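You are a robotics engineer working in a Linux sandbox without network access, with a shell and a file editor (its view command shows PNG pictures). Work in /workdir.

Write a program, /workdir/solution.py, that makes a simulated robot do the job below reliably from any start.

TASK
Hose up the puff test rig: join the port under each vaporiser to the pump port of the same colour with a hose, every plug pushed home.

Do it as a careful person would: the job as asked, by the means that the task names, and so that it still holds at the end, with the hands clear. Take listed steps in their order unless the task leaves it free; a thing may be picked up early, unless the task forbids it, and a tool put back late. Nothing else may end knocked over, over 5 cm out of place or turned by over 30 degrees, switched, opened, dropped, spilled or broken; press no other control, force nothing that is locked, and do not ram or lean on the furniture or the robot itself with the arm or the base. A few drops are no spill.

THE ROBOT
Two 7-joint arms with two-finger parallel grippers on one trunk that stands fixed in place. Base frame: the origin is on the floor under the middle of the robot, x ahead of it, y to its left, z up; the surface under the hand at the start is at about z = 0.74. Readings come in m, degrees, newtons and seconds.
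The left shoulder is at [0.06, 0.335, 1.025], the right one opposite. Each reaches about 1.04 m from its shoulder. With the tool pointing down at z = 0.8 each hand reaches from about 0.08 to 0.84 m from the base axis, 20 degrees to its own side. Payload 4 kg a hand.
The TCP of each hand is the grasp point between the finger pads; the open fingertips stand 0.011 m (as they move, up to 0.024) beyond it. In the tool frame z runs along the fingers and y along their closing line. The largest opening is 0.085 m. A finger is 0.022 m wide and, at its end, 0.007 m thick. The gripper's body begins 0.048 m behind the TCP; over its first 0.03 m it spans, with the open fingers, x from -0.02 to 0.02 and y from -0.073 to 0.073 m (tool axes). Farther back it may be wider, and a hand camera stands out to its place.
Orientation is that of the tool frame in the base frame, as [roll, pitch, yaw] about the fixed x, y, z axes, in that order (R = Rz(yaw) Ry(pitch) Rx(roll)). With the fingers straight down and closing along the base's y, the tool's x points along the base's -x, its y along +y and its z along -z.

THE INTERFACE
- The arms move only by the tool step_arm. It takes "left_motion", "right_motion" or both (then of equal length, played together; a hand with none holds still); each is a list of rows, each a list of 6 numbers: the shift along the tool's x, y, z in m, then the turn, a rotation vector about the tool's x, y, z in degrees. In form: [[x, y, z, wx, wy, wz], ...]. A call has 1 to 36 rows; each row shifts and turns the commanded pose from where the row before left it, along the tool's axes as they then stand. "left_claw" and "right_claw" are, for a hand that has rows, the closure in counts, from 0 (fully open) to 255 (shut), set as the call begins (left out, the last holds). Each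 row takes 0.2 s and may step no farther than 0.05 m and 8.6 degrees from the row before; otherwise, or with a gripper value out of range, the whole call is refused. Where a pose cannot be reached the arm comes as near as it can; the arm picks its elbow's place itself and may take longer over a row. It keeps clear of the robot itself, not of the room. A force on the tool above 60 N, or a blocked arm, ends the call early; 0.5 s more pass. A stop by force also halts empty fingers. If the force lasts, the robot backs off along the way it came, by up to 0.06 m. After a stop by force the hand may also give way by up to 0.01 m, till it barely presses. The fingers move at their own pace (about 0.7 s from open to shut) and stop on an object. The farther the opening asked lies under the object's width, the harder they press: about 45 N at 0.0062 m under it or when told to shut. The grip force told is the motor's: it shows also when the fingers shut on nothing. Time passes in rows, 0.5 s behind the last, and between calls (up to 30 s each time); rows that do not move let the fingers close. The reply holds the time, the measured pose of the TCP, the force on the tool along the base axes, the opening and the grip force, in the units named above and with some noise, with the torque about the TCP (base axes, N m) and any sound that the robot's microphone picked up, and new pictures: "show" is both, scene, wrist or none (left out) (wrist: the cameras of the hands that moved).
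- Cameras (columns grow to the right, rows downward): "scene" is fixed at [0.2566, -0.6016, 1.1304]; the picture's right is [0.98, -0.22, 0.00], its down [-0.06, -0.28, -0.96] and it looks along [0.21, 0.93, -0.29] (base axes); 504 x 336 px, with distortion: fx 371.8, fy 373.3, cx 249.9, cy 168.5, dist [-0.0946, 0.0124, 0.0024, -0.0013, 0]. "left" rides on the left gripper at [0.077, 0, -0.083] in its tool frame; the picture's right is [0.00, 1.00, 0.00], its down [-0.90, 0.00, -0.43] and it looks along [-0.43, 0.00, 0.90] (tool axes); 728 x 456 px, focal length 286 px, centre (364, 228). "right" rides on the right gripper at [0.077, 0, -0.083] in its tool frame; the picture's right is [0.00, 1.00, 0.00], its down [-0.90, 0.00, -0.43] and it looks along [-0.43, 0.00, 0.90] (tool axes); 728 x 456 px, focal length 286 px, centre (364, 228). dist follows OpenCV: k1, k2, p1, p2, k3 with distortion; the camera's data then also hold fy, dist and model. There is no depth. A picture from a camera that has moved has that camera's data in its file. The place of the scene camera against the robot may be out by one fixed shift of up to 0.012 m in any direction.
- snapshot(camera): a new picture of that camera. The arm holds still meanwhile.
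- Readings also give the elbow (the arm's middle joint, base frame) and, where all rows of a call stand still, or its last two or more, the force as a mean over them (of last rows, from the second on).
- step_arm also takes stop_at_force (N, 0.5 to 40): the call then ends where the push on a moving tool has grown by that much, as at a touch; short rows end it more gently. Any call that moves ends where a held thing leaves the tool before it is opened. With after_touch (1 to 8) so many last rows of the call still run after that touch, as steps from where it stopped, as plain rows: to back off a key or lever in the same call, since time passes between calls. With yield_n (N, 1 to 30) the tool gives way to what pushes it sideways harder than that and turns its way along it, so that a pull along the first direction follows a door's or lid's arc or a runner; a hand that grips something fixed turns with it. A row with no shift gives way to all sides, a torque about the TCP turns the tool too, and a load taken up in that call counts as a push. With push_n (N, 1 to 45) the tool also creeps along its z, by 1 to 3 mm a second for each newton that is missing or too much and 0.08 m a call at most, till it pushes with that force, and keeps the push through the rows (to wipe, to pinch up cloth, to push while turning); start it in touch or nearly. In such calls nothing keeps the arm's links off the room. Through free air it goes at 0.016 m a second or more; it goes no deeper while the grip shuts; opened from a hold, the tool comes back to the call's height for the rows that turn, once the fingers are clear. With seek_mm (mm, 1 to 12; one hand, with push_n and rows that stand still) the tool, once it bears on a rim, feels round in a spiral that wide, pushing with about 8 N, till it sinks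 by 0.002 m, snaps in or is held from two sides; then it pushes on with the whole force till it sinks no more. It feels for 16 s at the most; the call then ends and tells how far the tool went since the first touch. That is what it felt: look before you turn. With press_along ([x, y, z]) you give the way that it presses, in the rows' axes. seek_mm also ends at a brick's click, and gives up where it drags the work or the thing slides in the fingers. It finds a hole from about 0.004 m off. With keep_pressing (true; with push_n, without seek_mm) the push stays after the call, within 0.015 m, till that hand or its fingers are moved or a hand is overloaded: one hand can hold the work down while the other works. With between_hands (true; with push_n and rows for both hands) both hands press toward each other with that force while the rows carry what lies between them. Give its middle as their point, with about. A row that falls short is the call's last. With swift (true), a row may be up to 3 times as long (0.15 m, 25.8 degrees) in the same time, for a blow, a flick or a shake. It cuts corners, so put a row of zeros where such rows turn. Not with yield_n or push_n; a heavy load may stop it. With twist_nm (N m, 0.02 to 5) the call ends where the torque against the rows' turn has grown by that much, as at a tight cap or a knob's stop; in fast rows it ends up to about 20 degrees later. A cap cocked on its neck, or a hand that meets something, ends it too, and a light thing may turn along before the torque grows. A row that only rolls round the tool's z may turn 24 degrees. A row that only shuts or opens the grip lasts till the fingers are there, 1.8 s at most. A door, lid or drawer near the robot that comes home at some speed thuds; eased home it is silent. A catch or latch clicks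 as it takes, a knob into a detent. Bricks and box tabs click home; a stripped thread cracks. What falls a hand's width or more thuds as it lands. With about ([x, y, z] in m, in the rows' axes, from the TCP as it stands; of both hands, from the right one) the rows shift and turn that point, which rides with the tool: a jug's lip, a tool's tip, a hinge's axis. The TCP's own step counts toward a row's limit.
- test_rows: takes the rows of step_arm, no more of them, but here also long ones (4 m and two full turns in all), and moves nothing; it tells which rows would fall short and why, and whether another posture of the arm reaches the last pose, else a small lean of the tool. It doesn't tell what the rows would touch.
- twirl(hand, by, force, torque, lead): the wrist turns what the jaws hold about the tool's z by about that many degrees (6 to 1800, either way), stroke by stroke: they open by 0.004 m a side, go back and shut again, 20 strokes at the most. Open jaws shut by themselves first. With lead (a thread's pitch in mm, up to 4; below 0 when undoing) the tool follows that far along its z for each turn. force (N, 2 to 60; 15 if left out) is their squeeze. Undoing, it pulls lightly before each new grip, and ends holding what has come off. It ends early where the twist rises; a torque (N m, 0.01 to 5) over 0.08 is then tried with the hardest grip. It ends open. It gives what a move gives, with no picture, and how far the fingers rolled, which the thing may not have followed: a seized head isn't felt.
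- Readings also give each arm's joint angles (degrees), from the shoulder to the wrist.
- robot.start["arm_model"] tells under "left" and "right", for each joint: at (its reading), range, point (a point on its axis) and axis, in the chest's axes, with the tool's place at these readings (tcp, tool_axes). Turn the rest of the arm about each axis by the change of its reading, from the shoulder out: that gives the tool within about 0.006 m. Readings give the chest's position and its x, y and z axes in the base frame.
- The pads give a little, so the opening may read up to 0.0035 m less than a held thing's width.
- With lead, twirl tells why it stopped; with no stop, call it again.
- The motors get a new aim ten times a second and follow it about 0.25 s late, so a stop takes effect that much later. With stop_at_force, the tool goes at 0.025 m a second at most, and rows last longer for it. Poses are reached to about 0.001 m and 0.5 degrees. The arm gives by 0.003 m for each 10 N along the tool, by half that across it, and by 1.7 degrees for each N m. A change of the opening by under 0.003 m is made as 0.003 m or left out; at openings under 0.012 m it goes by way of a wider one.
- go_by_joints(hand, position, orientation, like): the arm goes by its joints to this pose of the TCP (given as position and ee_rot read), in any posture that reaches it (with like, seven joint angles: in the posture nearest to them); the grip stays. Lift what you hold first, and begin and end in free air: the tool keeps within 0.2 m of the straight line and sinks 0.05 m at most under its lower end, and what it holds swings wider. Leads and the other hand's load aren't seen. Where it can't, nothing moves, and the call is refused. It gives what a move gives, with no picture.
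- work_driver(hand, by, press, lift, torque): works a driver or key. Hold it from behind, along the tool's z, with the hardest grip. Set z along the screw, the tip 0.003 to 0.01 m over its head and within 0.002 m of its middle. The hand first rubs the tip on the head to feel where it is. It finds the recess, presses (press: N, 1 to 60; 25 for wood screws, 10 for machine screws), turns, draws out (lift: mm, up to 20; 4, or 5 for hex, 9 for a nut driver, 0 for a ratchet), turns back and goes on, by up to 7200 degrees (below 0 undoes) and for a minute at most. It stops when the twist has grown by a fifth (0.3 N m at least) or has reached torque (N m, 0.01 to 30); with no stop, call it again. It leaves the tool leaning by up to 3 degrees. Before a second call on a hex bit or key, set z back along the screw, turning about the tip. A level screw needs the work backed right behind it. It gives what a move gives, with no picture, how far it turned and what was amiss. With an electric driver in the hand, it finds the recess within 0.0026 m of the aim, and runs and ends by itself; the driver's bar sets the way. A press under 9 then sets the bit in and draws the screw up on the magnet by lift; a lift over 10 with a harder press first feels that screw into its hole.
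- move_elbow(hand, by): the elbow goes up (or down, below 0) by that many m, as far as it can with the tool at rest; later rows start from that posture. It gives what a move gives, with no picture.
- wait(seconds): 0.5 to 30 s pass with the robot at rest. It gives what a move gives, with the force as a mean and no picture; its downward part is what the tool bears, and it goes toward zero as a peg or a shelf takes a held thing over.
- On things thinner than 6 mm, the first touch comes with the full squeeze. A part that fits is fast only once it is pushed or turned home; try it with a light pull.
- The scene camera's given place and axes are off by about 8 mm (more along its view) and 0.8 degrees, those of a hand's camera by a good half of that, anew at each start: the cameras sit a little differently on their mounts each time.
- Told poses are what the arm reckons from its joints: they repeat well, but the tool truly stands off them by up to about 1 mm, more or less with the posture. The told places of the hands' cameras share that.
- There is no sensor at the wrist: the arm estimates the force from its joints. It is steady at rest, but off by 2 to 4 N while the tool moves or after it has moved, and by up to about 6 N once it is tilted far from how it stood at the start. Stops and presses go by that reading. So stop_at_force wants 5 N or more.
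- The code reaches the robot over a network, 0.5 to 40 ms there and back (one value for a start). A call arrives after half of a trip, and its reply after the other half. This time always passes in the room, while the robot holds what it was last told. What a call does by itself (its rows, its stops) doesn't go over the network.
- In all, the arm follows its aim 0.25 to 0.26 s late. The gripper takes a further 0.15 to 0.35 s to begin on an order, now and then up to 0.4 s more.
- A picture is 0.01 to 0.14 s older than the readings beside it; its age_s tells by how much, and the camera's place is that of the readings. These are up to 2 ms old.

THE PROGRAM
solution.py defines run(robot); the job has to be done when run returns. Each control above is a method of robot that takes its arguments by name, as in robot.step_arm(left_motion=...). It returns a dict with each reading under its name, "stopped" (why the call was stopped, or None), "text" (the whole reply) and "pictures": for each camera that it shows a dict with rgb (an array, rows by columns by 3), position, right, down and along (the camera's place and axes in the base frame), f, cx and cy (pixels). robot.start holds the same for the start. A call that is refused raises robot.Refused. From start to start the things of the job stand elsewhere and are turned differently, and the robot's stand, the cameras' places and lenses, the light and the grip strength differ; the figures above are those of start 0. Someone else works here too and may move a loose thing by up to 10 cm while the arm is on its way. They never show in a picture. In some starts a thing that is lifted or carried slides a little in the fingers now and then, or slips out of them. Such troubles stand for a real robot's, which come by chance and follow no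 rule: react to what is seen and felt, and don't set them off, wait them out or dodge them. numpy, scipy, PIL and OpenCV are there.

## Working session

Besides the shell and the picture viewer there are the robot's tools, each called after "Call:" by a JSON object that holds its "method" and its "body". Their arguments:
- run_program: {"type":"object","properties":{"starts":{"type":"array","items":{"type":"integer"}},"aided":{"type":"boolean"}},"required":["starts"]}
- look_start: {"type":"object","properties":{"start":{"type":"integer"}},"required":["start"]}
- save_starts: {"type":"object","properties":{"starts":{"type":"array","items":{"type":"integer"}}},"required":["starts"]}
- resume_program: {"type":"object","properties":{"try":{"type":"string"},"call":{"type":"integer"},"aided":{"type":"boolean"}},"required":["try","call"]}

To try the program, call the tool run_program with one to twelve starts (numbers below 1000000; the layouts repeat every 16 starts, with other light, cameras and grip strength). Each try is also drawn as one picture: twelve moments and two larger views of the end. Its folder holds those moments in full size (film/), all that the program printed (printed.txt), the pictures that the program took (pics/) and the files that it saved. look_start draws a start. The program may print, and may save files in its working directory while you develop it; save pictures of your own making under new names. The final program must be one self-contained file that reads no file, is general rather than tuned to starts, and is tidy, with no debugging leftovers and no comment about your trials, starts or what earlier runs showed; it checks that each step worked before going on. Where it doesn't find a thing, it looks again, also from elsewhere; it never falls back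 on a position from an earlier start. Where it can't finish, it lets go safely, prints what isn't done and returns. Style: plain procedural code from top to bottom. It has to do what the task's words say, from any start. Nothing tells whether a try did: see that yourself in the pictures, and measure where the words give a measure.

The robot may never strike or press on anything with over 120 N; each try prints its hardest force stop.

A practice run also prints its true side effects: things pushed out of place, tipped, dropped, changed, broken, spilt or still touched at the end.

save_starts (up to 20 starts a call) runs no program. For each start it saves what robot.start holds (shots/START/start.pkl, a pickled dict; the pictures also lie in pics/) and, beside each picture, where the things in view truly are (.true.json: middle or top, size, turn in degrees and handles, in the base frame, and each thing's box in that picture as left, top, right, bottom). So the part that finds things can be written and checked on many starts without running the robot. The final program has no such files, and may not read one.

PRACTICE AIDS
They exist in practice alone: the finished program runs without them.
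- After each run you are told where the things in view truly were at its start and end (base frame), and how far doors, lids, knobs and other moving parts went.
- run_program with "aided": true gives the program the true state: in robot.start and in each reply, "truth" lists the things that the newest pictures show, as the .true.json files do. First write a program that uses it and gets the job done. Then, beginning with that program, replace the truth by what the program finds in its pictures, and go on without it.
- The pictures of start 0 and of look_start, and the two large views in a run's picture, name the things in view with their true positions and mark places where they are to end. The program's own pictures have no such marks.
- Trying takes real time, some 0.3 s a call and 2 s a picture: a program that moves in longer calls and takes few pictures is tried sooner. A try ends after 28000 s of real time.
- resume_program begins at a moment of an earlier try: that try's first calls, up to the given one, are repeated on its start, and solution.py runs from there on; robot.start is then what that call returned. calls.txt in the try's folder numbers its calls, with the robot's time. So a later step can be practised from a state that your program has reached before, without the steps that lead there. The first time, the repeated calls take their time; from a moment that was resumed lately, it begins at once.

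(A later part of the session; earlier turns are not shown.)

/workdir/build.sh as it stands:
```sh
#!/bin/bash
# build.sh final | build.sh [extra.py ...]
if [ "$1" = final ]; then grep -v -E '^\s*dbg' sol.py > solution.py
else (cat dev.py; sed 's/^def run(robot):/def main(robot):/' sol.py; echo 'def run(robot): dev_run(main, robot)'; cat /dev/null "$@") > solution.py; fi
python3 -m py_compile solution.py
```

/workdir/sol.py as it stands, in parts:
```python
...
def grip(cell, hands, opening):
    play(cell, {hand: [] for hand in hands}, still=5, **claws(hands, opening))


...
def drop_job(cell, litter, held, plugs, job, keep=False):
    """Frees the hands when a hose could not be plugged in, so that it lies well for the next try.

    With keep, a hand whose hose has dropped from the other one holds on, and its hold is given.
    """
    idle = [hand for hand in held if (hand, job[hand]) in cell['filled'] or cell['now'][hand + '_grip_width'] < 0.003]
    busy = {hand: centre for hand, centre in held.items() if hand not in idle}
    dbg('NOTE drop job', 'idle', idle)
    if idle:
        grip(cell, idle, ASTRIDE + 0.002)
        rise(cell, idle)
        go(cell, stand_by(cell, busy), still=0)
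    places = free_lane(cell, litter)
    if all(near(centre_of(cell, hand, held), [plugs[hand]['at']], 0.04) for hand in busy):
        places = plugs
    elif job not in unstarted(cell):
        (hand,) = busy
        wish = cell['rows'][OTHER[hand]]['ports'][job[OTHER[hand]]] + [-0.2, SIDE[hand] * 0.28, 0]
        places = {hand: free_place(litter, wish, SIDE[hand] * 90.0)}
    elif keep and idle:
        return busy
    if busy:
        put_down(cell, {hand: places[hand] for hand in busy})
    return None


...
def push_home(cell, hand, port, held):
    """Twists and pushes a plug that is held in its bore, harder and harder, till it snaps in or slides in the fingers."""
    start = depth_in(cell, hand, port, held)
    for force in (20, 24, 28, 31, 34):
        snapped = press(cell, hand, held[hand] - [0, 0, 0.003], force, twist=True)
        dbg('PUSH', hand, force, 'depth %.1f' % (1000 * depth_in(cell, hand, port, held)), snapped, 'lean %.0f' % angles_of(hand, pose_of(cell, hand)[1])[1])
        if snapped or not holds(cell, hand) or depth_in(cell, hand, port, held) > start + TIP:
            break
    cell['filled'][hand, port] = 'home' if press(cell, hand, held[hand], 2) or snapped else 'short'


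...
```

Call:
{"method": "run_program", "body": {"starts": [16,18,22,24,26,29,31,19], "aided": true}}

```text
start 16: the program ran to its end; ended at 570 s after 266 calls; force stops 0; side effects: none; picture: runs/022_start16/film.png
truly, at the start (base frame, m): silicone hose middle [0.352, 0.159, 0.743]; hose plug middle [0.359, 0.376, 0.746], turned -74.0 degrees; hose plug middle [0.345, -0.058, 0.746], turned 117.0 degrees; silicone hose middle [0.397, 0.236, 0.743]; hose plug middle [0.424, 0.451, 0.746], turned 38.0 degrees; hose plug middle [0.372, 0.021, 0.746], turned -164.0 degrees; silicone hose middle [0.442, 0.143, 0.743]; hose plug middle [0.466, 0.36, 0.746], turned -125.0 degrees; hose plug middle [0.405, -0.07, 0.746], turned 45.0 degrees; silicone hose middle [0.483, 0.24, 0.743]; hose plug middle [0.511, 0.456, 0.746], turned -81.0 degrees; hose plug middle [0.455, 0.024, 0.746], turned 110.0 degrees; silicone hose middle [0.548, 0.134, 0.743]; hose plug middle [0.531, 0.351, 0.746], turned -69.0 degrees; hose plug middle [0.565, -0.083, 0.746], turned 118.0 degrees; red tape gun middle [0.508, 0.589, 0.769], turned 10.0 degrees
truly, at the end (base frame, m): silicone hose middle [0.487, 0.227, 0.775]; hose plug middle [0.578, 0.365, 0.784], turned 93.0 degrees; hose plug middle [0.578, 0.084, 0.785], turned 107.0 degrees; silicone hose middle [0.487, 0.118, 0.773]; hose plug middle [0.578, 0.256, 0.785], turned 95.0 degrees; hose plug middle [0.578, -0.024, 0.785], turned 152.0 degrees; silicone hose middle [0.474, 0.23, 0.766]; hose plug middle [0.578, 0.328, 0.785], turned -91.0 degrees; hose plug middle [0.578, 0.12, 0.785], turned -109.0 degrees; silicone hose middle [0.471, 0.141, 0.762]; hose plug middle [0.578, 0.22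, 0.785], turned 98.0 degrees; hose plug middle [0.578, 0.048, 0.785], turned 134.0 degrees; silicone hose middle [0.487, 0.153, 0.772]; hose plug middle [0.578, 0.292, 0.785], turned 91.0 degrees; hose plug middle [0.578, 0.012, 0.785], turned -90.0 degrees; red tape gun middle [0.508, 0.589, 0.769], turned 10.0 degrees
Done: all ten plugs snapped home.

start 18: the program ran to its end; ended at 567 s after 264 calls; force stops 0; side effects: none; picture: runs/022_start18/film.png
truly, at the start (base frame, m): silicone hose middle [0.382, 0.04, 0.743]; hose plug middle [0.384, 0.258, 0.746], turned -74.0 degrees; hose plug middle [0.38, -0.177, 0.746], turned 113.0 degrees; silicone hose middle [0.444, 0.051, 0.743]; hose plug middle [0.441, 0.269, 0.746], turned -73.0 degrees; hose plug middle [0.448, -0.166, 0.746], turned 114.0 degrees; silicone hose middle [0.464, 0.119, 0.743]; hose plug middle [0.452, 0.336, 0.746], turned -70.0 degrees; hose plug middle [0.475, -0.098, 0.746], turned 117.0 degrees; silicone hose middle [0.59, 0.038, 0.745]; hose plug middle [0.509, 0.237, 0.746], turned -1.0 degrees; hose plug middle [0.62, -0.166, 0.746], turned -8.0 degrees; silicone hose middle [0.571, 0.126, 0.743]; hose plug middle [0.56, 0.342, 0.746], turned -131.0 degrees; hose plug middle [0.563, -0.09, 0.746], turned 61.0 degrees
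truly, at the end (base frame, m): silicone hose middle [0.525, 0.13, 0.764]; hose plug middle [0.628, 0.228, 0.785], turned -90.0 degrees; hose plug middle [0.628, 0.02, 0.785], turned -146.0 degrees; silicone hose middle [0.538, 0.054, 0.768]; hose plug middle [0.628, 0.192, 0.785], turned 93.0 degrees; hose plug middle [0.628, -0.087, 0.785], turned 97.0 degrees; silicone hose middle [0.521, 0.044, 0.761]; hose plug middle [0.628, 0.12, 0.785], turned 92.0 degrees; hose plug middle [0.628, -0.052, 0.785], turned -176.0 degrees; silicone hose middle [0.539, 0.125, 0.776]; hose plug middle [0.628, 0.265, 0.785], turned -91.0 degrees; hose plug middle [0.628, -0.016, 0.784], turned 88.0 degrees; silicone hose middle [0.537, 0.019, 0.772]; hose plug middle [0.628, 0.156, 0.785], turned -175.0 degrees; hose plug middle [0.628, -0.123, 0.785], turned -149.0 degrees; red tape gun middle [0.558, 0.489, 0.769], turned 10.0 degrees
Done: all ten plugs snapped home.

start 22: the program ran to its end; ended at 509 s after 241 calls; force stops 0; side effects: none; picture: runs/022_start22/film.png
truly, at the start (base frame, m): silicone hose middle [0.391, 0.064, 0.743]; hose plug middle [0.378, 0.281, 0.746], turned -70.0 degrees; hose plug middle [0.404, -0.153, 0.746], turned 117.0 degrees; silicone hose middle [0.451, 0.118, 0.743]; hose plug middle [0.46, 0.335, 0.746], turned -76.0 degrees; hose plug middle [0.442, -0.099, 0.746], turned 111.0 degrees; silicone hose middle [0.586, 0.117, 0.743]; hose plug middle [0.584, 0.335, 0.746], turned -73.0 degrees; hose plug middle [0.589, -0.1, 0.746], turned 114.0 degrees; silicone hose middle [0.509, 0.081, 0.743]; hose plug middle [0.503, 0.298, 0.746], turned -72.0 degrees; hose plug middle [0.515, -0.137, 0.746],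 turned 115.0 degrees; silicone hose middle [0.543, 0.035, 0.743]; hose plug middle [0.538, 0.253, 0.746], turned -72.0 degrees; hose plug middle [0.548, -0.182, 0.746], turned 115.0 degrees; red tape gun middle [0.558, 0.489, 0.769], turned 10.0 degrees
truly, at the end (base frame, m): silicone hose middle [0.537, 0.018, 0.773]; hose plug middle [0.628, 0.156, 0.785], turned -178.0 degrees; hose plug middle [0.628, -0.124, 0.785], turned 99.0 degrees; silicone hose middle [0.525, 0.127, 0.763]; hose plug middle [0.628, 0.228, 0.785], turned 92.0 degrees; hose plug middle [0.628, 0.02, 0.785], turned 98.0 degrees; silicone hose middle [0.538, 0.128, 0.772]; hose plug middle [0.628, 0.264, 0.785], turned 87.0 degrees; hose plug middle [0.628, -0.015, 0.785], turned -95.0 degrees; silicone hose middle [0.537, 0.055, 0.769]; hose plug middle [0.628, 0.192, 0.785], turned -164.0 degrees; hose plug middle [0.627, -0.088, 0.785], turned 153.0 degrees; silicone hose middle [0.521, 0.04, 0.762]; hose plug middle [0.628, 0.12, 0.785], turned -108.0 degrees; hose plug middle [0.628, -0.052, 0.785], turned 147.0 degrees; red tape gun middle [0.558, 0.489, 0.769], turned 10.0 degrees
Done: all ten plugs snapped home.

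start 24: the program ran to its end; ended at 437 s after 220 calls; force stops 0; side effects: none; picture: runs/022_start24/film.png
truly, at the start (base frame, m): silicone hose middle [0.444, 0.092, 0.743]; hose plug middle [0.432, 0.309, 0.746], turned -70.0 degrees; hose plug middle [0.457, -0.125, 0.746], turned 117.0 degrees; silicone hose middle [0.491, 0.081, 0.743]; hose plug middle [0.487, 0.298, 0.746], turned -72.0 degrees; hose plug middle [0.496, -0.137, 0.746], turned 115.0 degrees; silicone hose middle [0.53, 0.102, 0.743]; hose plug middle [0.53, 0.32, 0.746], turned -60.0 degrees; hose plug middle [0.53, -0.115, 0.746], turned 127.0 degrees; silicone hose middle [0.57, 0.134, 0.743]; hose plug middle [0.565, 0.351, 0.746], turned -72.0 degrees; hose plug middle [0.575, -0.084, 0.746], turned 115.0 degrees; silicone hose middle [0.603, 0.152, 0.743]; hose plug middle [0.598, 0.369, 0.746], turned -72.0 degrees; hose plug middle [0.608, -0.066, 0.746], turned 115.0 degrees
truly, at the end (base frame, m): silicone hose middle [0.587, 0.177, 0.776]; hose plug middle [0.678, 0.314, 0.785], turned 131.0 degrees; hose plug middle [0.678, 0.034, 0.785], turned 118.0 degrees; silicone hose middle [0.588, 0.068, 0.773]; hose plug middle [0.678, 0.206, 0.785], turned 63.0 degrees; hose plug middle [0.678, -0.074, 0.785], turned 91.0 degrees; silicone hose middle [0.574, 0.18, 0.767]; hose plug middle [0.678, 0.278, 0.785], turned -91.0 degrees; hose plug middle [0.678, 0.07, 0.785], turned 111.0 degrees; silicone hose middle [0.589, 0.105, 0.77]; hose plug middle [0.678, 0.242, 0.785], turned 91.0 degrees; hose plug middle [0.678, -0.038, 0.785], turned 99.0 degrees; silicone hose middle [0.571, 0.091, 0.762]; hose plug middle [0.678, 0.17, 0.785],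 turned 139.0 degrees; hose plug middle [0.678, -0.002, 0.785], turned 142.0 degrees; red tape gun middle [0.608, 0.539, 0.769], turned 10.0 degrees
Done: all ten plugs snapped home.

start 26: the program ran to its end; ended at 495 s after 247 calls; force stops 0; side effects: none; picture: runs/022_start26/film.png
truly, at the start (base frame, m): silicone hose middle [0.378, -0.047, 0.743]; hose plug middle [0.376, 0.171, 0.746], turned -73.0 degrees; hose plug middle [0.381, -0.264, 0.746], turned 114.0 degrees; silicone hose middle [0.428, 0.043, 0.743]; hose plug middle [0.425, 0.26, 0.746], turned -73.0 degrees; hose plug middle [0.431, -0.175, 0.746], turned 114.0 degrees; silicone hose middle [0.48, -0.053, 0.743]; hose plug middle [0.477, 0.164, 0.746], turned -73.0 degrees; hose plug middle [0.483, -0.271, 0.746], turned 114.0 degrees; silicone hose middle [0.534, 0.029, 0.743]; hose plug middle [0.547, 0.246, 0.746], turned -77.0 degrees; hose plug middle [0.521, -0.188, 0.746], turned 110.0 degrees; silicone hose middle [0.598, 0.014, 0.743]; hose plug middle [0.596, 0.232, 0.746], turned -73.0 degrees; hose plug middle [0.599, -0.203, 0.746], turned 114.0 degrees; red tape gun middle [0.558, 0.389, 0.769], turned 10.0 degrees
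truly, at the end (base frame, m): silicone hose middle [0.535, 0.028, 0.775]; hose plug middle [0.628, 0.164, 0.785], turned 85.0 degrees; hose plug middle [0.627, -0.115, 0.785], turned 172.0 degrees; silicone hose middle [0.537, -0.081, 0.773]; hose plug middle [0.628, 0.056, 0.785], turned -103.0 degrees; hose plug middle [0.628, -0.224, 0.785], turned -167.0 degrees; silicone hose middle [0.524, 0.028, 0.767]; hose plug middle [0.628, 0.128, 0.785], turned -146.0 degrees; hose plug middle [0.628, -0.08, 0.785], turned 92.0 degrees; silicone hose middle [0.52, -0.058, 0.761]; hose plug middle [0.627, 0.02, 0.784], turned -93.0 degrees; hose plug middle [0.627, -0.152, 0.784], turned 177.0 degrees; silicone hose middle [0.538, -0.046, 0.77]; hose plug middle [0.628, 0.092, 0.785], turned 92.0 degrees; hose plug middle [0.628, -0.188, 0.785], turned -95.0 degrees; red tape gun middle [0.558, 0.389, 0.769], turned 10.0 degrees
Done: all ten plugs snapped home.

start 29: the program ran to its end; ended at 534 s after 248 calls; force stops 0; side effects: none; picture: runs/022_start29/film.png
truly, at the start (base frame, m): silicone hose middle [0.396, 0.014, 0.743]; hose plug middle [0.388, 0.232, 0.746], turned -71.0 degrees; hose plug middle [0.404, -0.203, 0.746], turned 116.0 degrees; silicone hose middle [0.441, 0.059, 0.743]; hose plug middle [0.439, 0.277, 0.746], turned -73.0 degrees; hose plug middle [0.444, -0.158, 0.746], turned 114.0 degrees; silicone hose middle [0.486, 0.078, 0.743]; hose plug middle [0.485, 0.295, 0.746], turned -73.0 degrees; hose plug middle [0.488, -0.14, 0.746], turned 114.0 degrees; silicone hose middle [0.583, 0.062, 0.743]; hose plug middle [0.597, 0.274, 0.746], turned 151.0 degrees; hose plug middle [0.575, -0.151, 0.746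], turned -96.0 degrees; silicone hose middle [0.55, 0.003, 0.745]; hose plug middle [0.623, 0.199, 0.747], turned 57.0 degrees; hose plug middle [0.525, -0.21, 0.746], turned -170.0 degrees
truly, at the end (base frame, m): silicone hose middle [0.538, -0.032, 0.77]; hose plug middle [0.628, 0.106, 0.785], turned 97.0 degrees; hose plug middle [0.628, -0.174, 0.785], turned 108.0 degrees; silicone hose middle [0.525, 0.079, 0.764]; hose plug middle [0.628, 0.178, 0.785], turned 117.0 degrees; hose plug middle [0.628, -0.03, 0.785], turned 97.0 degrees; silicone hose middle [0.538, 0.005, 0.768]; hose plug middle [0.628, 0.142, 0.785], turned 94.0 degrees; hose plug middle [0.627, -0.137, 0.785], turned 142.0 degrees; silicone hose middle [0.527, 0.004, 0.762]; hose plug middle [0.628, 0.07, 0.785], turned -127.0 degrees; hose plug middle [0.628, -0.102, 0.785], turned -110.0 degrees; silicone hose middle [0.537, 0.074, 0.772]; hose plug middle [0.628, 0.214, 0.785], turned 91.0 degrees; hose plug middle [0.627, -0.066, 0.785], turned -111.0 degrees; red tape gun middle [0.558, 0.439, 0.769], turned 10.0 degrees
Done: all ten plugs snapped home.

start 31: the program ran to its end; ended at 645 s after 300 calls; force stops 0; side effects: none; picture: runs/022_start31/film.png
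truly, at the start (base frame, m): silicone hose middle [0.4, -0.003, 0.743]; hose plug middle [0.407, 0.215, 0.746], turned -72.0 degrees; hose plug middle [0.393, -0.22, 0.746], turned 119.0 degrees; silicone hose middle [0.432, 0.065, 0.743]; hose plug middle [0.42, 0.282, 0.746], turned -99.0 degrees; hose plug middle [0.445, -0.152, 0.746], turned 125.0 degrees; silicone hose middle [0.46, -0.005, 0.743]; hose plug middle [0.434, 0.211, 0.747], turned 10.0 degrees; hose plug middle [0.463, -0.222, 0.746], turned 92.0 degrees; silicone hose middle [0.486, 0.061, 0.743]; hose plug middle [0.475, 0.278, 0.746], turned -130.0 degrees; hose plug middle [0.502, -0.156, 0.746], turned 114.0 degrees; silicone hose middle [0.608, 0.088, 0.743]; hose plug middle [0.638, 0.303, 0.746], turned -99.0 degrees; hose plug middle [0.576, -0.128, 0.746], turned 85.0 degrees; red tape gun middle [0.558, 0.439, 0.769], turned 10.0 degrees
truly, at the end (base frame, m): silicone hose middle [0.537, -0.032, 0.772]; hose plug middle [0.628, 0.106, 0.785], turned -92.0 degrees; hose plug middle [0.628, -0.174, 0.785], turned 105.0 degrees; silicone hose middle [0.525, 0.079, 0.763]; hose plug middle [0.628, 0.178, 0.785], turned 147.0 degrees; hose plug middle [0.628, -0.03, 0.785], turned 114.0 degrees; silicone hose middle [0.538, 0.004, 0.769]; hose plug middle [0.628, 0.142, 0.785], turned 92.0 degrees; hose plug middle [0.628, -0.138, 0.785], turned -136.0 degrees; silicone hose middle [0.521, -0.009, 0.761]; hose plug middle [0.628, 0.07, 0.785], turned -137.0 degrees; hose plug middle [0.628, -0.102, 0.785], turned -150.0 degrees; silicone hose middle [0.538, 0.077, 0.773]; hose plug middle [0.628, 0.214, 0.785], turned 71.0 degrees; hose plug middle [0.628, -0.066, 0.785], turned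 91.0 degrees; red tape gun middle [0.558, 0.439, 0.769], turned 10.0 degrees
Done: all ten plugs snapped home.

start 19: the program ran to its end; ended at 641 s after 298 calls; force stops 0; side effects: none; picture: runs/022_start19/film.png
truly, at the start (base frame, m): silicone hose middle [0.379, -0.029, 0.743]; hose plug middle [0.376, 0.189, 0.746], turned -74.0 degrees; hose plug middle [0.382, -0.246, 0.746], turned 114.0 degrees; silicone hose middle [0.406, 0.01, 0.743]; hose plug middle [0.45, 0.221, 0.746], turned -126.0 degrees; hose plug middle [0.399, -0.207, 0.746], turned 118.0 degrees; silicone hose middle [0.503, -0.05, 0.744]; hose plug middle [0.493, 0.163, 0.747], turned 103.0 degrees; hose plug middle [0.457, -0.26, 0.747], turned -110.0 degrees; silicone hose middle [0.599, 0.009, 0.743]; hose plug middle [0.596, 0.226, 0.746], turned -73.0 degrees; hose plug middle [0.602, -0.209, 0.746], turned 114.0 degrees; silicone hose middle [0.549, -0.054, 0.743]; hose plug middle [0.539, 0.163, 0.746], turned -67.0 degrees; hose plug middle [0.559, -0.271, 0.746], turned 122.0 degrees
truly, at the end (base frame, m): silicone hose middle [0.525, 0.029, 0.763]; hose plug middle [0.628, 0.128, 0.785], turned 95.0 degrees; hose plug middle [0.628, -0.08, 0.785], turned 137.0 degrees; silicone hose middle [0.535, -0.081, 0.774]; hose plug middle [0.627, 0.056, 0.785], turned 91.0 degrees; hose plug middle [0.628, -0.223, 0.785], turned -92.0 degrees; silicone hose middle [0.538, -0.05, 0.771]; hose plug middle [0.628, 0.092, 0.785], turned 32.0 degrees; hose plug middle [0.628, -0.187, 0.785], turned -81.0 degrees; silicone hose middle [0.538, 0.028, 0.772]; hose plug middle [0.628, 0.164, 0.785], turned 81.0 degrees; hose plug middle [0.628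, -0.116, 0.785], turned -97.0 degrees; silicone hose middle [0.521, -0.059, 0.762]; hose plug middle [0.628, 0.02, 0.785], turned -159.0 degrees; hose plug middle [0.629, -0.152, 0.785], turned 99.0 degrees; red tape gun middle [0.558, 0.389, 0.769], turned 10.0 degrees
Done: all ten plugs snapped home.
```

```bash
cd /workdir; python3 brief.py 022 x
```

```text
022_start16 
   @10 push_aside 0.1 [530. 350.] {push aside left [-21.  -2.   0.] tilt 8 height 0.9 over -0.6} 
   @17 push_aside 0.1 [565. -82.] {push aside right [-49.  -5.   0.] tilt 24 height 0.6 over -0.9} 
   @24 push_aside 0.101 [518. -81.] {push aside right [-17.   3.   0.] tilt 0 height 1.1 over -0.3} 
   @31 push_aside 0.101 [505. -77.] {push aside right [-16.   5.   0.] tilt 0 height 1.7 over 0.2} 
   @38 FIT l28:15.5!(26) r24:11.8!(24) 
   @81 push_aside 0.101 [494. -74.] {push aside right [-68.  28.   0.] tilt 0 height 1.8 over 0.3} 
   @88 push_aside 0.101 [405. -69.] {push aside right [-20.   5.   0.] tilt 0 height 8.8 over 3.3} 
   @95 FIT l24:16.1!(25) r28:13.2!(27) 
   @138 FIT l28:15.2!(31) r24:12.4!(21) 
   @181 FIT l24:14.6!(21) r24:12.0!(20) 
   @223 FIT l28:16.8!(23) r20:12.1!(20)
022_start18 <@10 10 plugs 5 pairs max 25> 
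   @10 FIT {drop job idle []} {PUT DOWN ['left', 'right']} {19 put_down l t hand): the held thing left} {19 put_down r t hand): the held thing left} <@24 10 plugs 5 pairs max 24> 
   @24 FIT [left [-0.8 -0.5 -2. ] 92 0.0132] Sl0:1.1-1.1 Sl4:7.5-1.1 l20:14.8!(18) r20:13.1!(22) <@70 8 plugs 4 pairs max 30> 
   @70 push_aside 0.101 [562. -89.] {push aside right [-49.   6.   0.] tilt 0 height 1.5 over 0.0} <@77 8 plugs 4 pairs max 28> 
   @77 FIT [right [-2.4  0.2 -0.5] 90 0.0147] l28:15.2!(30) r28:16.5!(32) <@121 6 plugs 3 pairs max 42> 
   @121 FIT [right [-2.7 -0.2 -0.6] 90 0.0147] l24:12.9!(21) r20:14.5!(20) <@162 4 plugs 2 pairs max 52> 
   @162 FIT [right [-2.2 -0.2  0.4] 90 0.0147] l24:13.3!(21) r20:14.3!(22) 
   @203 FIT1 0.23 [456. 227.] <@218 1 plugs 0 pairs max 0> {other end [([-8.0, -28.0], -84, np.float64(0.81))]} [right [-2.7  0.1  0.8] 90 0.0128] l28:15.8!(34) r34:17.5!(44)
022_start19 
   @10 push_aside 0.1 [596. 225.] {push aside left [-33.   0.   0.] tilt 8 height 2.6 over 0.2} 
   @17 push_aside 0.1 [562. 221.] {push aside left [-24.  -7.   0.] tilt 0 height 1.9 over 0.4} 
   @24 push_aside 0.1 [541. 217.] {push aside left [-16.  -7.   0.] tilt 0 height 1.9 over 0.4} 
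   @31 push_aside 0.1 [529. 211.] {push aside left [-15.  -9.   0.] tilt 0 height 1.6 over 0.1} 
   @38 FIT [left [-2.4  0.9  0.3] 90 0.0147] l20:14.3!(18) r24:14.2!(21) 
   @79 push_aside 0.1 [ 600. -209.] {push aside right [-81.  -1.   0.] tilt 16 height 1.2 over -0.3} 
   @86 FIT [left [-0.5  0.6  1. ] 93 0.0147] [right [-2.1 -0.3  0.3] 93 0.0147] l28:14.5!(29) r28:17.0!(30) 
   @130 FIT {PICK FAILED ['right']} 
   @138 push_aside 0.102 [ 397. -205.] {push aside right [17.  1.  0.] tilt 0 height 5.3 over -0.2} 
   @145 push_aside 0.102 [ 401. -245.] {push aside right [-17.  -2.   0.] tilt 0 height 7.9 over 2.5} 
   @152 push_aside 0.11 [ 389. -245.] {push aside right [-13.  -0.   0.] tilt 0 height 9.0 over 3.6} 
   @159 FIT l28:13.4!(31) r20:11.9!(21) 
   @201 FIT l20:11.1!(19) r20:12.6!(20) 
   @241 FIT1 0.231 [517. 207.] <@256 1 plugs 0 pairs max 0> {other end [([15.0, -24.0], -95, np.float64(0.82))]} aiml-1.6 l24:12.9!(21) r24:13.6!(23)
022_start22 
   @10 push_aside 0.1 [584. 334.] {push aside left [-21.   0.   0.] tilt 0 height 2.3 over 0.8} 
   @17 FIT aiml3.3 l24:14.7!(19) r20:12.4!(20) 
   @58 FIT l20:14.5!(18) r24:10.9!(23) 
   @99 FIT aiml1.7 l28:17.2!(28) r24:12.1!(24) 
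   @142 FIT l20:13.3!(17) r24:12.3!(27) 
   @183 FIT1 0.23 [559. 332.] <@198 2 plugs 0 pairs max 0> {other end [([21.0, -25.0], -92, np.float64(0.84))]} l24:13.8!(17) r28:13.9!(31)
022_start24 
   @10 FIT [left [-1.9  0.  -0.2] 90 0.0149] l20:14.5!(17) r20:12.0!(19) 
   @50 FIT l24:14.8!(18) r24:12.1!(21) 
   @92 FIT [left [-2.6 -0.1  0.3] 90 0.0149] l28:16.9!(27) r24:12.7!(26) 
   @135 FIT l20:13.9!(18) r28:14.1!(34) 
   @177 FIT l24:12.5!(20) r24:12.3!(22)
022_start26 
   @10 push_aside 0.1 [ 599. -202.] {push aside right [-41.   0.   0.] tilt 16 height 1.0 over -0.5} 
   @17 FIT l24:12.2!(19) r20:11.2!(22) 
   @58 push_aside 0.1 [597. 230.] {push aside left [-33.   0.   0.] tilt 8 height 2.2 over -0.2} 
   @65 push_aside 0.101 [566. 228.] {push aside left [-24.  -6.   0.] tilt 0 height 1.8 over 0.4} 
   @72 push_aside 0.101 [546. 222.] {push aside left [-19.  -8.   0.] tilt 0 height 2.4 over 0.9} 
   @79 FIT l20:12.8!(18) r24:12.4!(19) 
   @120 FIT [right [-0.5  0.1  0.1] 94 0.0133] aimr-1.6 l20:12.5!(16) r24:12.8!(18) 
   @161 FIT aimr-2.3 l24:13.6!(24) r28:13.5!(32) 
   @204 FIT l24:12.9!(22) r24:11.3!(25)
022_start29 <@10 9 plugs 4 pairs max 4> 
   @11 push_aside 0.1 [596. 274.] {push aside left [-20.   7.   0.] tilt 8 height 2.3 over 0.8} <@18 9 plugs 4 pairs max 4> 
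   @19 FIT l24:14.7!(17) r24:13.4!(24) 
   @61 push_aside 0.1 [610. 196.] {push aside left [-23.  17.   0.] tilt 24 height 9.6 over 5.2} 
   @66 FIT [left [-2.2  0.4 -0.3] 90 0.0148] l24:15.1!(19) r24:11.6!(25) 
   @108 FIT l20:14.0!(17) r28:13.6!(26) 
   @150 FIT l24:14.5!(16) r24:13.2!(28) 
   @192 FIT1 0.23 [ 525. -208.] <@207 1 plugs 0 pairs max 0> {other end [([-15.0, 27.0], 91, np.float64(0.83))]} [left [-2.5  0.5  0.1] 90 0.0148] r20:11.9!(21) l24:16.2!(20)
022_start31 
   @10 push_aside 0.1 [ 576. -126.] {push aside right [-17.   2.   0.] tilt 8 height 2.2 over 0.7} 
   @17 push_aside 0.1 [ 563. -123.] {push aside right [-24.   7.   0.] tilt 0 height 1.2 over -0.3} 
   @24 push_aside 0.1 [ 542. -116.] {push aside right [-16.   7.   0.] tilt 0 height 1.6 over 0.1} 
   @31 push_aside 0.1 [639. 302.] {push aside left [-56.  11.   0.] tilt 16 height 1.7 over 0.2} 
   @38 push_aside 0.101 [586. 301.] {push aside left [-47. -15.   0.] tilt 0 height 1.7 over 0.2} 
   @45 push_aside 0.101 [545. 292.] {push aside left [-22. -11.   0.] tilt 0 height 2.2 over 0.7} 
   @52 push_aside 0.101 [528. 285.] {push aside left [-14.  -9.   0.] tilt 0 height 2.2 over 0.7} 
   @59 FIT [left [-2.5 -0.8 -0.4] 90 0.0148] l28:15.9!(28) r20:14.6!(19) 
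   @101 push_aside 0.102 [436. 210.] {push aside left [13.  2.  0.] tilt 0 height 10.4 over 4.9} 
   @108 FIT [left [-2.4 -0.2 -0.6] 90 0.0151] [right [-1.9 -1.2 -0.5] 90 0.0148] l24:14.1!(21) r20:14.1!(21) 
   @149 FIT [left [-2.  -0.9 -0. ] 90 0.0148] l20:13.3!(17) r28:13.7!(24) 
   @191 FIT l31:15.3!(41) r28:14.6!(29) 
   @236 push_aside 0.161 [517. 279.] {push aside left [-66. -54.   0.] tilt 0 height 1.3 over -0.2} 
   @243 FIT1 0.231 [452. 230.] <@258 1 plugs 0 pairs max 0> {other end [([18.0, -24.0], -93, np.float64(0.87))]} l20:10.6!(17) r28:15.2!(34)
```

```bash
cd /workdir; awk '$1==10{p=1} $1==25{exit} p' runs/022_start18/dbg.txt | cut -c1-230
```

```text
10 look_over l 0.5343 0.2003 0.9705 | -179.8 -8.1 -179.9 F -0.41 0.06 -0.47 w 0.0205 t 22.4 
10 look_over r 0.5349 -0.0593 0.9696 | -179.6 -8.1 179.8 F -2.88 -0.5 1.49 w 0.0205 t 22.4 
plugs 384,256,91(0.85) 560,342,92(0.84) 452,335,93(0.80) 509,235,111(0.85) 441,267,91(0.86) 446,-167,-90(0.86) 378,-178,-91(0.85) 474,-98,-89(0.82) 619,-165,-99(0.80) 561,-89,-97(0.83) pairs [(4, 5, 4), (3, 8, 25), (2, 7, 4), (1, 
option fit_hose 0.101 [560. 342.]
11 pick l 0.5607 0.329 0.9258 | -180.0 20.0 -87.8 F -2.7 0.7 0.2 w 0.0205 t 27.3 
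11 pick r 0.5631 -0.0763 0.926 | 179.8 20.0 83.1 F -2.0 0.7 -2.1 w 0.0205 t 27.3 
12 pick l 0.56 0.3297 0.826 | -179.9 20.1 -87.9 F -0.95 0.28 -1.47 w 0.0205 t 29.0 
12 pick r 0.5612 -0.0761 0.8257 | -179.8 19.7 83.4 F -1.36 0.04 0.32 w 0.0205 t 29.0 
refit left along 2.3 across -0.6 turn -0.5 score 0.69
refit right along 1.5 across 2.1 turn -1.6 score 0.74
13 pick l 0.5602 0.3289 0.7855 | -180.0 20.1 -87.9 F -0.68 2.38 -0.12 w 0.0205 t 31.9 
13 pick r 0.5648 -0.0767 0.7851 | -180.0 20.2 82.3 F -0.72 -1.5 1.07 w 0.0205 t 31.9 
14 pick l 0.5602 0.3287 0.7664 | -180.0 20.1 -87.9 F -1.4 0.8 1.3 w 0.0205 t 33.9 row 7 (left hand): the force on the too
15 pick r 0.564 -0.0768 0.7664 | -180.0 20.2 82.4 F -3.6 -1.0 1.5 w 0.0205 t 36.0 row 7 (right hand): the force on the to
16 pick l 0.5604 0.3288 0.7664 | -179.9 20.1 -87.9 F -1.0 0.7 0.6 w 0.0205 t 36.7 
16 pick r 0.5642 -0.0768 0.7664 | 180.0 20.2 82.3 F -3.4 -1.0 1.0 w 0.0205 t 36.7 
17 pick l 0.5604 0.3289 0.7673 | -179.9 20.1 -87.9 F -1.14 0.99 0.42 w 0.0147 t 38.6 
17 pick r 0.5642 -0.0767 0.7666 | 180.0 20.2 82.3 F -3.39 -0.61 0.85 w 0.0147 t 38.6 
18 carry l 0.5602 0.3257 0.7923 | -179.9 20.0 -87.9 F -0.7 1.6 -0.3 w 0.0147 t 39.9 
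18 carry r 0.5619 -0.0741 0.792 | -179.8 19.9 83.3 F -1.4 -1.3 -0.9 w 0.0084 t 39.9 
NOTE drop job idle []
PUT DOWN ['left', 'right']
19 put_down l 0.5602 0.3256 0.7922 | -179.9 20.1 -87.9 F -0.7 1.6 -0.4 w 0.0147 t 40.2 row 1 (right hand): the held thing left
19 put_down r 0.5623 -0.0744 0.7922 | -179.8 19.8 83.3 F -0.9 -1.3 -0.8 w 0.0 t 40.2 row 1 (right hand): the held thing left
20 put_down l 0.5595 0.3293 0.7678 | 180.0 20.1 -87.9 F -1.5 0.3 0.8 w 0.0147 t 41.7 
21 put_down r 0.5622 -0.0756 0.7779 | -179.8 19.8 83.3 F -1.8 -1.3 1.7 w 0.0 t 43.2 row 5 (right hand): the force on the to
22 put_down l 0.5598 0.3293 0.7682 | -179.9 20.1 -87.9 F -1.8 0.01 0.9 w 0.0205 t 45.3 
22 put_down r 0.5622 -0.0755 0.7779 | -179.8 19.8 83.3 F -1.3 -1.68 0.75 w 0.02 t 45.3 
23 rise l 0.5594 0.3287 0.9266 | -179.9 20.0 -87.9 F -0.7 0.6 -1.8 w 0.0205 t 47.0 
23 rise r 0.5618 -0.0755 0.926 | -179.8 19.7 83.3 F -1.6 -1.2 0.2 w 0.02 t 47.0 
24 look_over l 0.5349 0.2004 0.9693 | 180.0 -7.8 -179.9 F -1.56 0.67 -0.33 w 0.0205 t 51.1 
24 look_over r 0.5343 -0.0593 0.9695 | -179.8 -7.8 -179.9 F -2.62 -0.73 0.12 w 0.02 t 51.1 
plugs 559,342,92(0.83) 452,335,92(0.81) 441,267,91(0.82) 384,256,90(0.85) 509,235,111(0.85) 562,-89,-96(0.84) 378,-178,-90(0.87) 447,-167,-89(0.83) 474,-98,-89(0.83) 619,-165,-100(0.78) pairs [(4, 9, 24), (3, 6, 4), (2, 7, 4), (1,
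option fit_hose 0.102 [452. 335.]
```

```bash
cd /workdir && awk '$1==218{p=1} p' runs/022_start18/dbg.txt | grep -v -E "^[0-9]+ [a-z_]+ l " | cut -c1-150 | sed -n '14,62p'; awk '$1==191{p=1} $1==236{exit} p' runs/022_start31/dbg.txt | grep -E "^(PUSH|START|FACE|INHAND|AIM)" 
```

```text
span 0.4407
228 carry r 0.4192 -0.1274 0.8593 | 179.8 20.3 89.8 F -1.6 -0.4 -1.8 w 0.0132 t 482.8 
229 carry r 0.5517 -0.0154 0.8649 | 179.7 20.1 -180.0 F -1.9 -2.4 0.8 w 0.0128 t 486.1 
230 carry r 0.5859 -0.0152 0.8362 | 179.8 19.7 179.9 F -2.0 -0.9 0.7 w 0.0128 t 487.0 
231 carry r 0.5931 -0.016 0.8047 | -179.7 19.9 -179.9 F -1.87 -1.12 -0.17 w 0.0128 t 488.7 
INHAND left [-1.4  0.3  0.2] 90 0.0147
AIM left 0.3
INHAND right [-2.7  0.1  0.8] 90 0.0128
AIM right -0.7
FACE left 0 depth 1.4 first 1.7 False
START left 0 depth 7.5 first 5.2 False
241 carry r 0.5966 -0.0153 0.8151 | -179.8 20.1 -180.0 F -2.0 -0.98 0.12 w 0.0128 t 502.3 
242 carry r 0.605 -0.015 0.8138 | -179.7 19.7 -179.9 F -1.2 -0.9 0.3 w 0.0128 t 504.1 row 6 (right hand): the force on the to
243 press r 0.6053 -0.0145 0.8132 | -179.7 19.1 -179.6 F -11.94 -2.19 2.54 w 0.0128 t 505.6 
FACE right 0 depth 3.3 first 3.2 False
244 press r 0.6046 -0.0154 0.8157 | 179.9 21.1 -179.5 F -4.53 -0.28 -0.91 w 0.0128 t 507.1 
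245 start_plug r 0.6013 -0.0164 0.816 | 179.9 21.2 -179.5 F -0.7 -1.5 0.5 w 0.0128 t 507.8 
246 carry r 0.5959 -0.0153 0.8047 | -179.7 20.2 179.7 F -1.42 -1.97 2.6 w 0.0128 t 508.9 
247 carry r 0.608 -0.0157 0.8047 | 180.0 19.6 -179.9 F -1.4 -3.2 -0.6 w 0.0128 t 510.9 row 6 (right hand): the force on the to
248 press r 0.6092 -0.0154 0.8046 | -179.7 19.3 179.6 F -10.93 -4.32 1.63 w 0.0128 t 512.4 
START right 0 depth 7.2 first 6.2 False
249 press r 0.6089 -0.0156 0.8043 | -179.7 19.9 179.9 F -4.28 -1.62 -2.46 w 0.0128 t 513.9 
PUSH left 20 depth 9.5 False lean 21
PUSH left 24 depth 12.3 False lean 25
     ['heard: snap']
PUSH left 28 depth 15.8 True lean 34
254 press r 0.6115 -0.0148 0.803 | -179.1 22.5 179.1 F -19.74 -2.75 -2.06 w 0.0132 t 534.3 
PUSH right 20 depth 10.7 False lean 23
255 press r 0.6114 -0.0152 0.8023 | -179.2 25.8 -180.0 F -23.79 -4.76 -1.45 w 0.0128 t 539.0 
PUSH right 24 depth 11.7 False lean 26
256 press r 0.611 -0.0149 0.8015 | -179.6 31.5 179.5 F -26.68 -3.44 -1.53 w 0.0128 t 543.7 
PUSH right 28 depth 13.1 False lean 32
257 press r 0.6107 -0.0159 0.7999 | 179.4 41.6 -178.9 F -31.21 -5.22 -2.31 w 0.0132 t 548.4 
PUSH right 31 depth 15.6 False lean 42
258 press r 0.612 -0.0164 0.7995 | 178.3 44.2 -178.5 F -31.04 -4.47 1.9 w 0.0132 t 553.1 
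     ['heard: snap']
PUSH right 34 depth 17.5 True lean 44
259 press r 0.6106 -0.0163 0.7986 | 178.9 49.0 -178.9 F -12.42 1.78 -9.03 w 0.0132 t 554.6 
260 plug_in r 0.6107 -0.0163 0.7988 | 178.7 48.6 -179.1 F -3.25 -3.07 0.48 w 0.0216 t 557.4 
261 plug_in r 0.6109 -0.0196 0.8425 | 178.7 50.6 -179.4 F -2.1 -3.1 -0.4 w 0.0216 t 558.5 
262 rise r 0.611 -0.0192 0.9245 | 178.8 50.6 -179.4 F -3.1 -2.3 0.6 w 0.0216 t 560.2 
263 look_over r 0.5348 -0.0605 0.9695 | -180.0 -8.1 179.9 F -2.78 -0.64 -0.3 w 0.0216 t 563.7 
plugs pairs []
264 look_over r 0.4984 -0.0052 0.9598 | -179.9 0.0 180.0 F -2.45 -0.07 0.42 w 0.0216 t 566.7 
plugs pairs []
INHAND left [-0.4 -0.3  1. ] 92 0.0148
AIM left -0.5
INHAND right [-1.7 -0.5 -0.4] 90 0.0148
AIM right -0.4
FACE left 0 depth 0.1 first 0.0 False
START left 0 depth 5.6 first 3.2 False
FACE right 0 depth 2.3 first 2.2 False
START right 0 depth 7.7 first 4.9 False
PUSH left 20 depth 8.5 False lean 19
PUSH left 24 depth 9.5 False lean 20
PUSH left 28 depth 12.2 False lean 28
PUSH left 31 depth 15.3 True lean 41
PUSH right 20 depth 9.8 False lean 20
PUSH right 24 depth 11.6 False lean 24
PUSH right 28 depth 14.6 True lean 29
```

```bash
cd /workdir && python3 - <<'EOF'
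s=open('sol.py').read()
s=s.replace('''    """
    idle = [hand for hand in held if (hand, job[hand])''','''    """
    grip(cell, held, 0)
    idle = [hand for hand in held if (hand, job[hand])''')
open('sol.py','w').write(s)
EOF
./build.sh && sed -i 's/for force in (20, 24, 28, 31, 34):/for force in (20,):/' solution.py && grep -n "for force in" solution.py
```

```text
883:    for force in (20,):
901:    for force in (20, 24, 28, 32, 38, 44) if touched else ():
```

Call:
{"method": "run_program", "body": {"starts": [24,18,36,41], "aided": true}}

```text
start 24: the program ran to its end; ended at 547 s after 270 calls; force stops 0; side effects: none; picture: runs/023_start24/film.png
truly, at the start (base frame, m): silicone hose middle [0.444, 0.092, 0.743]; hose plug middle [0.432, 0.309, 0.746], turned -70.0 degrees; hose plug middle [0.457, -0.125, 0.746], turned 117.0 degrees; silicone hose middle [0.491, 0.081, 0.743]; hose plug middle [0.487, 0.298, 0.746], turned -72.0 degrees; hose plug middle [0.496, -0.137, 0.746], turned 115.0 degrees; silicone hose middle [0.53, 0.102, 0.743]; hose plug middle [0.53, 0.32, 0.746], turned -60.0 degrees; hose plug middle [0.53, -0.115, 0.746], turned 127.0 degrees; silicone hose middle [0.57, 0.134, 0.743]; hose plug middle [0.565, 0.351, 0.746], turned -72.0 degrees; hose plug middle [0.575, -0.084, 0.746], turned 115.0 degrees; silicone hose middle [0.603, 0.152, 0.743]; hose plug middle [0.598, 0.369, 0.746], turned -72.0 degrees; hose plug middle [0.608, -0.066, 0.746], turned 115.0 degrees
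truly, at the end (base frame, m): silicone hose middle [0.586, 0.177, 0.777]; hose plug middle [0.678, 0.314, 0.785], turned 91.0 degrees; hose plug middle [0.678, 0.035, 0.785], turned 17.0 degrees; silicone hose middle [0.587, 0.068, 0.775]; hose plug middle [0.678, 0.206, 0.785], turned 91.0 degrees; hose plug middle [0.679, -0.074, 0.785], turned -91.0 degrees; silicone hose middle [0.572, 0.179, 0.767]; hose plug middle [0.677, 0.278, 0.785], turned 99.0 degrees; hose plug middle [0.677, 0.071, 0.785], turned -88.0 degrees; silicone hose middle [0.587, 0.106, 0.771]; hose plug middle [0.678, 0.242, 0.785], turned 94.0 degrees; hose plug middle [0.678, -0.037, 0.785], turned -94.0 degrees; silicone hose middle [0.571, 0.091, 0.762]; hose plug middle [0.678, 0.17, 0.785], turned 103.0 degrees; hose plug middle [0.678, -0.002, 0.785], turned 136.0 degrees; red tape gun middle [0.608, 0.539, 0.769], turned 10.0 degrees
Done: all ten plugs snapped home.

start 18: the program ran to its end; ended at 660 s after 314 calls; force stops 0; side effects: none; picture: runs/023_start18/film.png
truly, at the start (base frame, m): silicone hose middle [0.382, 0.04, 0.743]; hose plug middle [0.384, 0.258, 0.746], turned -74.0 degrees; hose plug middle [0.38, -0.177, 0.746], turned 113.0 degrees; silicone hose middle [0.444, 0.051, 0.743]; hose plug middle [0.441, 0.269, 0.746], turned -73.0 degrees; hose plug middle [0.448, -0.166, 0.746], turned 114.0 degrees; silicone hose middle [0.464, 0.119, 0.743]; hose plug middle [0.452, 0.336, 0.746], turned -70.0 degrees; hose plug middle [0.475, -0.098, 0.746], turned 117.0 degrees; silicone hose middle [0.59, 0.038, 0.745]; hose plug middle [0.509, 0.237, 0.746], turned -1.0 degrees; hose plug middle [0.62, -0.166, 0.746], turned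 -8.0 degrees; silicone hose middle [0.571, 0.126, 0.743]; hose plug middle [0.56, 0.342, 0.746], turned -131.0 degrees; hose plug middle [0.563, -0.09, 0.746], turned 61.0 degrees
truly, at the end (base frame, m): silicone hose middle [0.525, 0.129, 0.763]; hose plug middle [0.628, 0.228, 0.785], turned 94.0 degrees; hose plug middle [0.628, 0.02, 0.785], turned 166.0 degrees; silicone hose middle [0.537, 0.051, 0.77]; hose plug middle [0.628, 0.192, 0.785], turned 93.0 degrees; hose plug middle [0.628, -0.087, 0.785], turned -102.0 degrees; silicone hose middle [0.538, 0.023, 0.773]; hose plug middle [0.628, 0.156, 0.785], turned -161.0 degrees; hose plug middle [0.628, -0.123, 0.785], turned -94.0 degrees; silicone hose middle [0.537, 0.125, 0.773]; hose plug middle [0.628, 0.264, 0.785], turned 90.0 degrees; hose plug middle [0.628, -0.015, 0.785], turned -87.0 degrees; silicone hose middle [0.525, 0.053, 0.762]; hose plug middle [0.627, 0.121, 0.785], turned 95.0 degrees; hose plug middle [0.627, -0.052, 0.785], turned -104.0 degrees; red tape gun middle [0.558, 0.489, 0.769], turned 10.0 degrees
Done: all ten plugs snapped home.

start 36: the program ran to its end; ended at 607 s after 296 calls; force stops 0; side effects: none; picture: runs/023_start36/film.png
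truly, at the start (base frame, m): silicone hose middle [0.384, 0.087, 0.743]; hose plug middle [0.384, 0.304, 0.746], turned -73.0 degrees; hose plug middle [0.384, -0.131, 0.746], turned 114.0 degrees; silicone hose middle [0.445, 0.094, 0.743]; hose plug middle [0.435, 0.306, 0.746], turned -173.0 degrees; hose plug middle [0.501, -0.115, 0.746], turned 127.0 degrees; silicone hose middle [0.458, 0.024, 0.747]; hose plug middle [0.476, 0.242, 0.746], turned -2.0 degrees; hose plug middle [0.444, -0.194, 0.747], turned -4.0 degrees; silicone hose middle [0.537, 0.146, 0.743]; hose plug middle [0.559, 0.363, 0.746], turned -75.0 degrees; hose plug middle [0.515, -0.07, 0.746], turned 117.0 degrees; silicone hose middle [0.595, 0.042, 0.743]; hose plug middle [0.588, 0.26, 0.746], turned -71.0 degrees; hose plug middle [0.602, -0.175, 0.746], turned 116.0 degrees; red tape gun middle [0.558, 0.489, 0.769], turned 10.0 degrees
truly, at the end (base frame, m): silicone hose middle [0.537, 0.125, 0.775]; hose plug middle [0.628, 0.264, 0.785], turned -150.0 degrees; hose plug middle [0.628, -0.016, 0.785], turned -77.0 degrees; silicone hose middle [0.538, 0.059, 0.77]; hose plug middle [0.628, 0.192, 0.785], turned 95.0 degrees; hose plug middle [0.628, -0.088, 0.785], turned 90.0 degrees; silicone hose middle [0.532, 0.101, 0.767]; hose plug middle [0.628, 0.228, 0.785], turned -89.0 degrees; hose plug middle [0.628, 0.02, 0.785], turned 90.0 degrees; silicone hose middle [0.521, 0.042, 0.761]; hose plug middle [0.628, 0.12, 0.785], turned -109.0 degrees; hose plug middle [0.627, -0.052, 0.785], turned 133.0 degrees; silicone hose middle [0.537, 0.017, 0.771]; hose plug middle [0.628, 0.156, 0.785], turned 158.0 degrees; hose plug middle [0.628, -0.124, 0.785], turned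 87.0 degrees; red tape gun middle [0.558, 0.489, 0.769], turned 10.0 degrees
Done: all ten plugs snapped home.

start 41: the program ran to its end; ended at 547 s after 267 calls; force stops 0; side effects: none; picture: runs/023_start41/film.png
truly, at the start (base frame, m): silicone hose middle [0.397, 0.076, 0.743]; hose plug middle [0.408, 0.293, 0.746], turned -77.0 degrees; hose plug middle [0.386, -0.141, 0.746], turned 108.0 degrees; silicone hose middle [0.451, 0.125, 0.743]; hose plug middle [0.484, 0.339, 0.746], turned 24.0 degrees; hose plug middle [0.42, -0.09, 0.746], turned -173.0 degrees; silicone hose middle [0.463, 0.041, 0.747]; hose plug middle [0.508, 0.254, 0.748], turned -9.0 degrees; hose plug middle [0.449, -0.175, 0.746], turned 2.0 degrees; silicone hose middle [0.518, 0.088, 0.743]; hose plug middle [0.518, 0.306, 0.746], turned -40.0 degrees; hose plug middle [0.518, -0.129, 0.746], turned 100.0 degrees; silicone hose middle [0.584, 0.103, 0.743]; hose plug middle [0.592, 0.321, 0.746], turned -75.0 degrees; hose plug middle [0.577, -0.114, 0.746], turned 112.0 degrees
truly, at the end (base frame, m): silicone hose middle [0.536, 0.127, 0.779]; hose plug middle [0.628, 0.264, 0.785], turned -94.0 degrees; hose plug middle [0.628, -0.016, 0.784], turned -95.0 degrees; silicone hose middle [0.536, 0.019, 0.774]; hose plug middle [0.628, 0.156, 0.785], turned 93.0 degrees; hose plug middle [0.628, -0.123, 0.785], turned -91.0 degrees; silicone hose middle [0.524, 0.121, 0.77]; hose plug middle [0.628, 0.228, 0.785], turned -90.0 degrees; hose plug middle [0.628, 0.02, 0.785], turned 89.0 degrees; silicone hose middle [0.538, 0.056, 0.771]; hose plug middle [0.628, 0.192, 0.785], turned 95.0 degrees; hose plug middle [0.628, -0.088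, 0.785], turned -91.0 degrees; silicone hose middle [0.521, 0.041, 0.762]; hose plug middle [0.628, 0.12, 0.785], turned 162.0 degrees; hose plug middle [0.628, -0.052, 0.785], turned -168.0 degrees; red tape gun middle [0.558, 0.489, 0.769], turned 10.0 degrees
Done: all ten plugs snapped home.
```

```bash
cd /workdir; python3 brief.py 023 x | sed 's/shove/sh/g'
```

```text
023_start18 <@10 10 plugs 5 pairs max 24> 
   @10 FIT [right [-1.7  0.1  1. ] 93 0.0147] r20:12.4!(21) shl20:8.1 shl24:9.2 shl28:10.8! 
   @58 FIT {69 carry l t hand): the held thing left} {69 carry r t hand): the held thing left} {drop job idle ['right']} {PUT DOWN ['left']} 
   @80 push_aside 0.102 [434. -98.] {push aside right [-17.   1.   0.] tilt 0 height 5.7 over 0.2} 
   @87 push_aside 0.102 [421. -96.] {push aside right [-13.   2.   0.] tilt 0 height 5.7 over 0.3} 
   @94 push_aside 0.102 [441. 267.] {push aside left [-17.  -0.   0.] tilt 0 height 5.8 over 0.3} 
   @101 FIT shl20:8.3 shl24:12.1! shr20:8.7 shr24:10.2 shr28:12.4! 
   @156 FIT [right [-2.  -0.2 -0.3] 90 0.0147] r20:14.2!(20) shl20:9.3 shl24:12.3! 
   @203 FIT span 0.4265 [right [-2.6  0.3  0.7] 87 0.0147] l20:13.2!(20) r20:14.2!(20) 
   @243 FIT1 0.23 [489. 232.] <@258 1 plugs 0 pairs max 0> {other end [([27.0, -26.0], -90, np.float64(0.82))]} [right [-2.8 -0.4 -0.4] 90 0.0147] shl20:8.2 shl24:9.9 shl28:12.5! shr20:8.2 shr24:9.5 shr28:12.2!
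023_start24 
   @10 FIT [left [-2.5  0.5  0.6] 90 0.0151] l20:14.4!(17) r20:11.6!(18) 
   @50 FIT [left [-2.3 -0.7  0. ] 90 0.0149] shl20:8.9 shl24:11.7! shr20:11.0! 
   @103 FIT [left [-1.9  0.1 -0. ] 90 0.0149] shl20:7.9 shl24:9.1 shl28:10.9! shr20:8.5 shr24:9.5 shr28:10.3! 
   @159 FIT shl20:10.6 shl24:12.5! shr20:8.6 shr24:10.2 shr28:12.2! 
   @214 FIT shl20:8.4 shl24:12.1! shr20:8.0 shr24:9.6 shr28:11.8!
023_start36 
   @10 push_aside 0.1 [587. 260.] {push aside left [-25.  -1.   0.] tilt 8 height 1.9 over 0.4} 
   @17 push_aside 0.1 [ 601. -175.] {push aside right [-41.  -2.   0.] tilt 16 height 1.4 over -0.1} 
   @24 push_aside 0.101 [ 561. -170.] {push aside right [-16.   4.   0.] tilt 0 height 1.3 over -0.2} 
   @31 FIT aimr1.9 shl20:9.6 shl24:12.1! shr20:10.9! 
   @84 FIT aiml1.6 aimr2.2 shl20:8.1 shl24:9.2 shl28:11.7! shr20:8.1 shr24:9.6 shr28:12.3! 
   @140 FIT span 0.4272 [left [-2.8 -0.3  0.1] 90 0.0149] l20:14.7!(19) shr20:7.7 shr24:11.7! 
   @187 push_aside 0.101 [562. 258.] {push aside left [-67. -16.   0.] tilt 0 height 1.2 over -0.3} 
   @194 push_aside 0.101 [ 548. -166.] {push aside right [-54.  19.   0.] tilt 0 height 1.2 over -0.2} 
   @201 FIT [left [-2.   0.5 -0.1] 90 0.0149] l20:14.2!(18) shr20:9.7 shr24:12.6! 
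   @248 FIT l20:13.5!(19) shr20:9.6 shr24:12.0!
023_start41 
   @10 push_aside 0.1 [591. 320.] {push aside left [-25.   1.   0.] tilt 8 height 2.0 over 0.5} 
   @17 FIT l20:13.0!(18) shr20:7.6 shr24:7.9 shr28:9.9 shr32:12.5! 
   @66 FIT [left [-1.9  0.3 -0.3] 90 0.0152] shl20:11.9! shr20:7.3 shr24:7.8 shr28:9.5 shr32:11.9! 
   @121 FIT [left [0.6 0.6 0.4] 94 0.0148] [right [-2.1 -0.4  0.5] 90 0.0148] shl20:8.9 shl24:11.5! shr20:8.5 shr24:9.2 shr28:10.2 shr32:11.7 shr38:13.4! 
   @178 FIT [left [-2.2  0.5  0.7] 90 0.0148] [right [-1.9 -0.5  0. ] 90 0.0148] l20:13.8!(17) shr20:6.9 shr24:7.4 shr28:10.6! 
   @226 FIT [right [-2.8  0.4  0.9] 90 0.0148] l20:13.5!(17) r20:15.2!(18)
```

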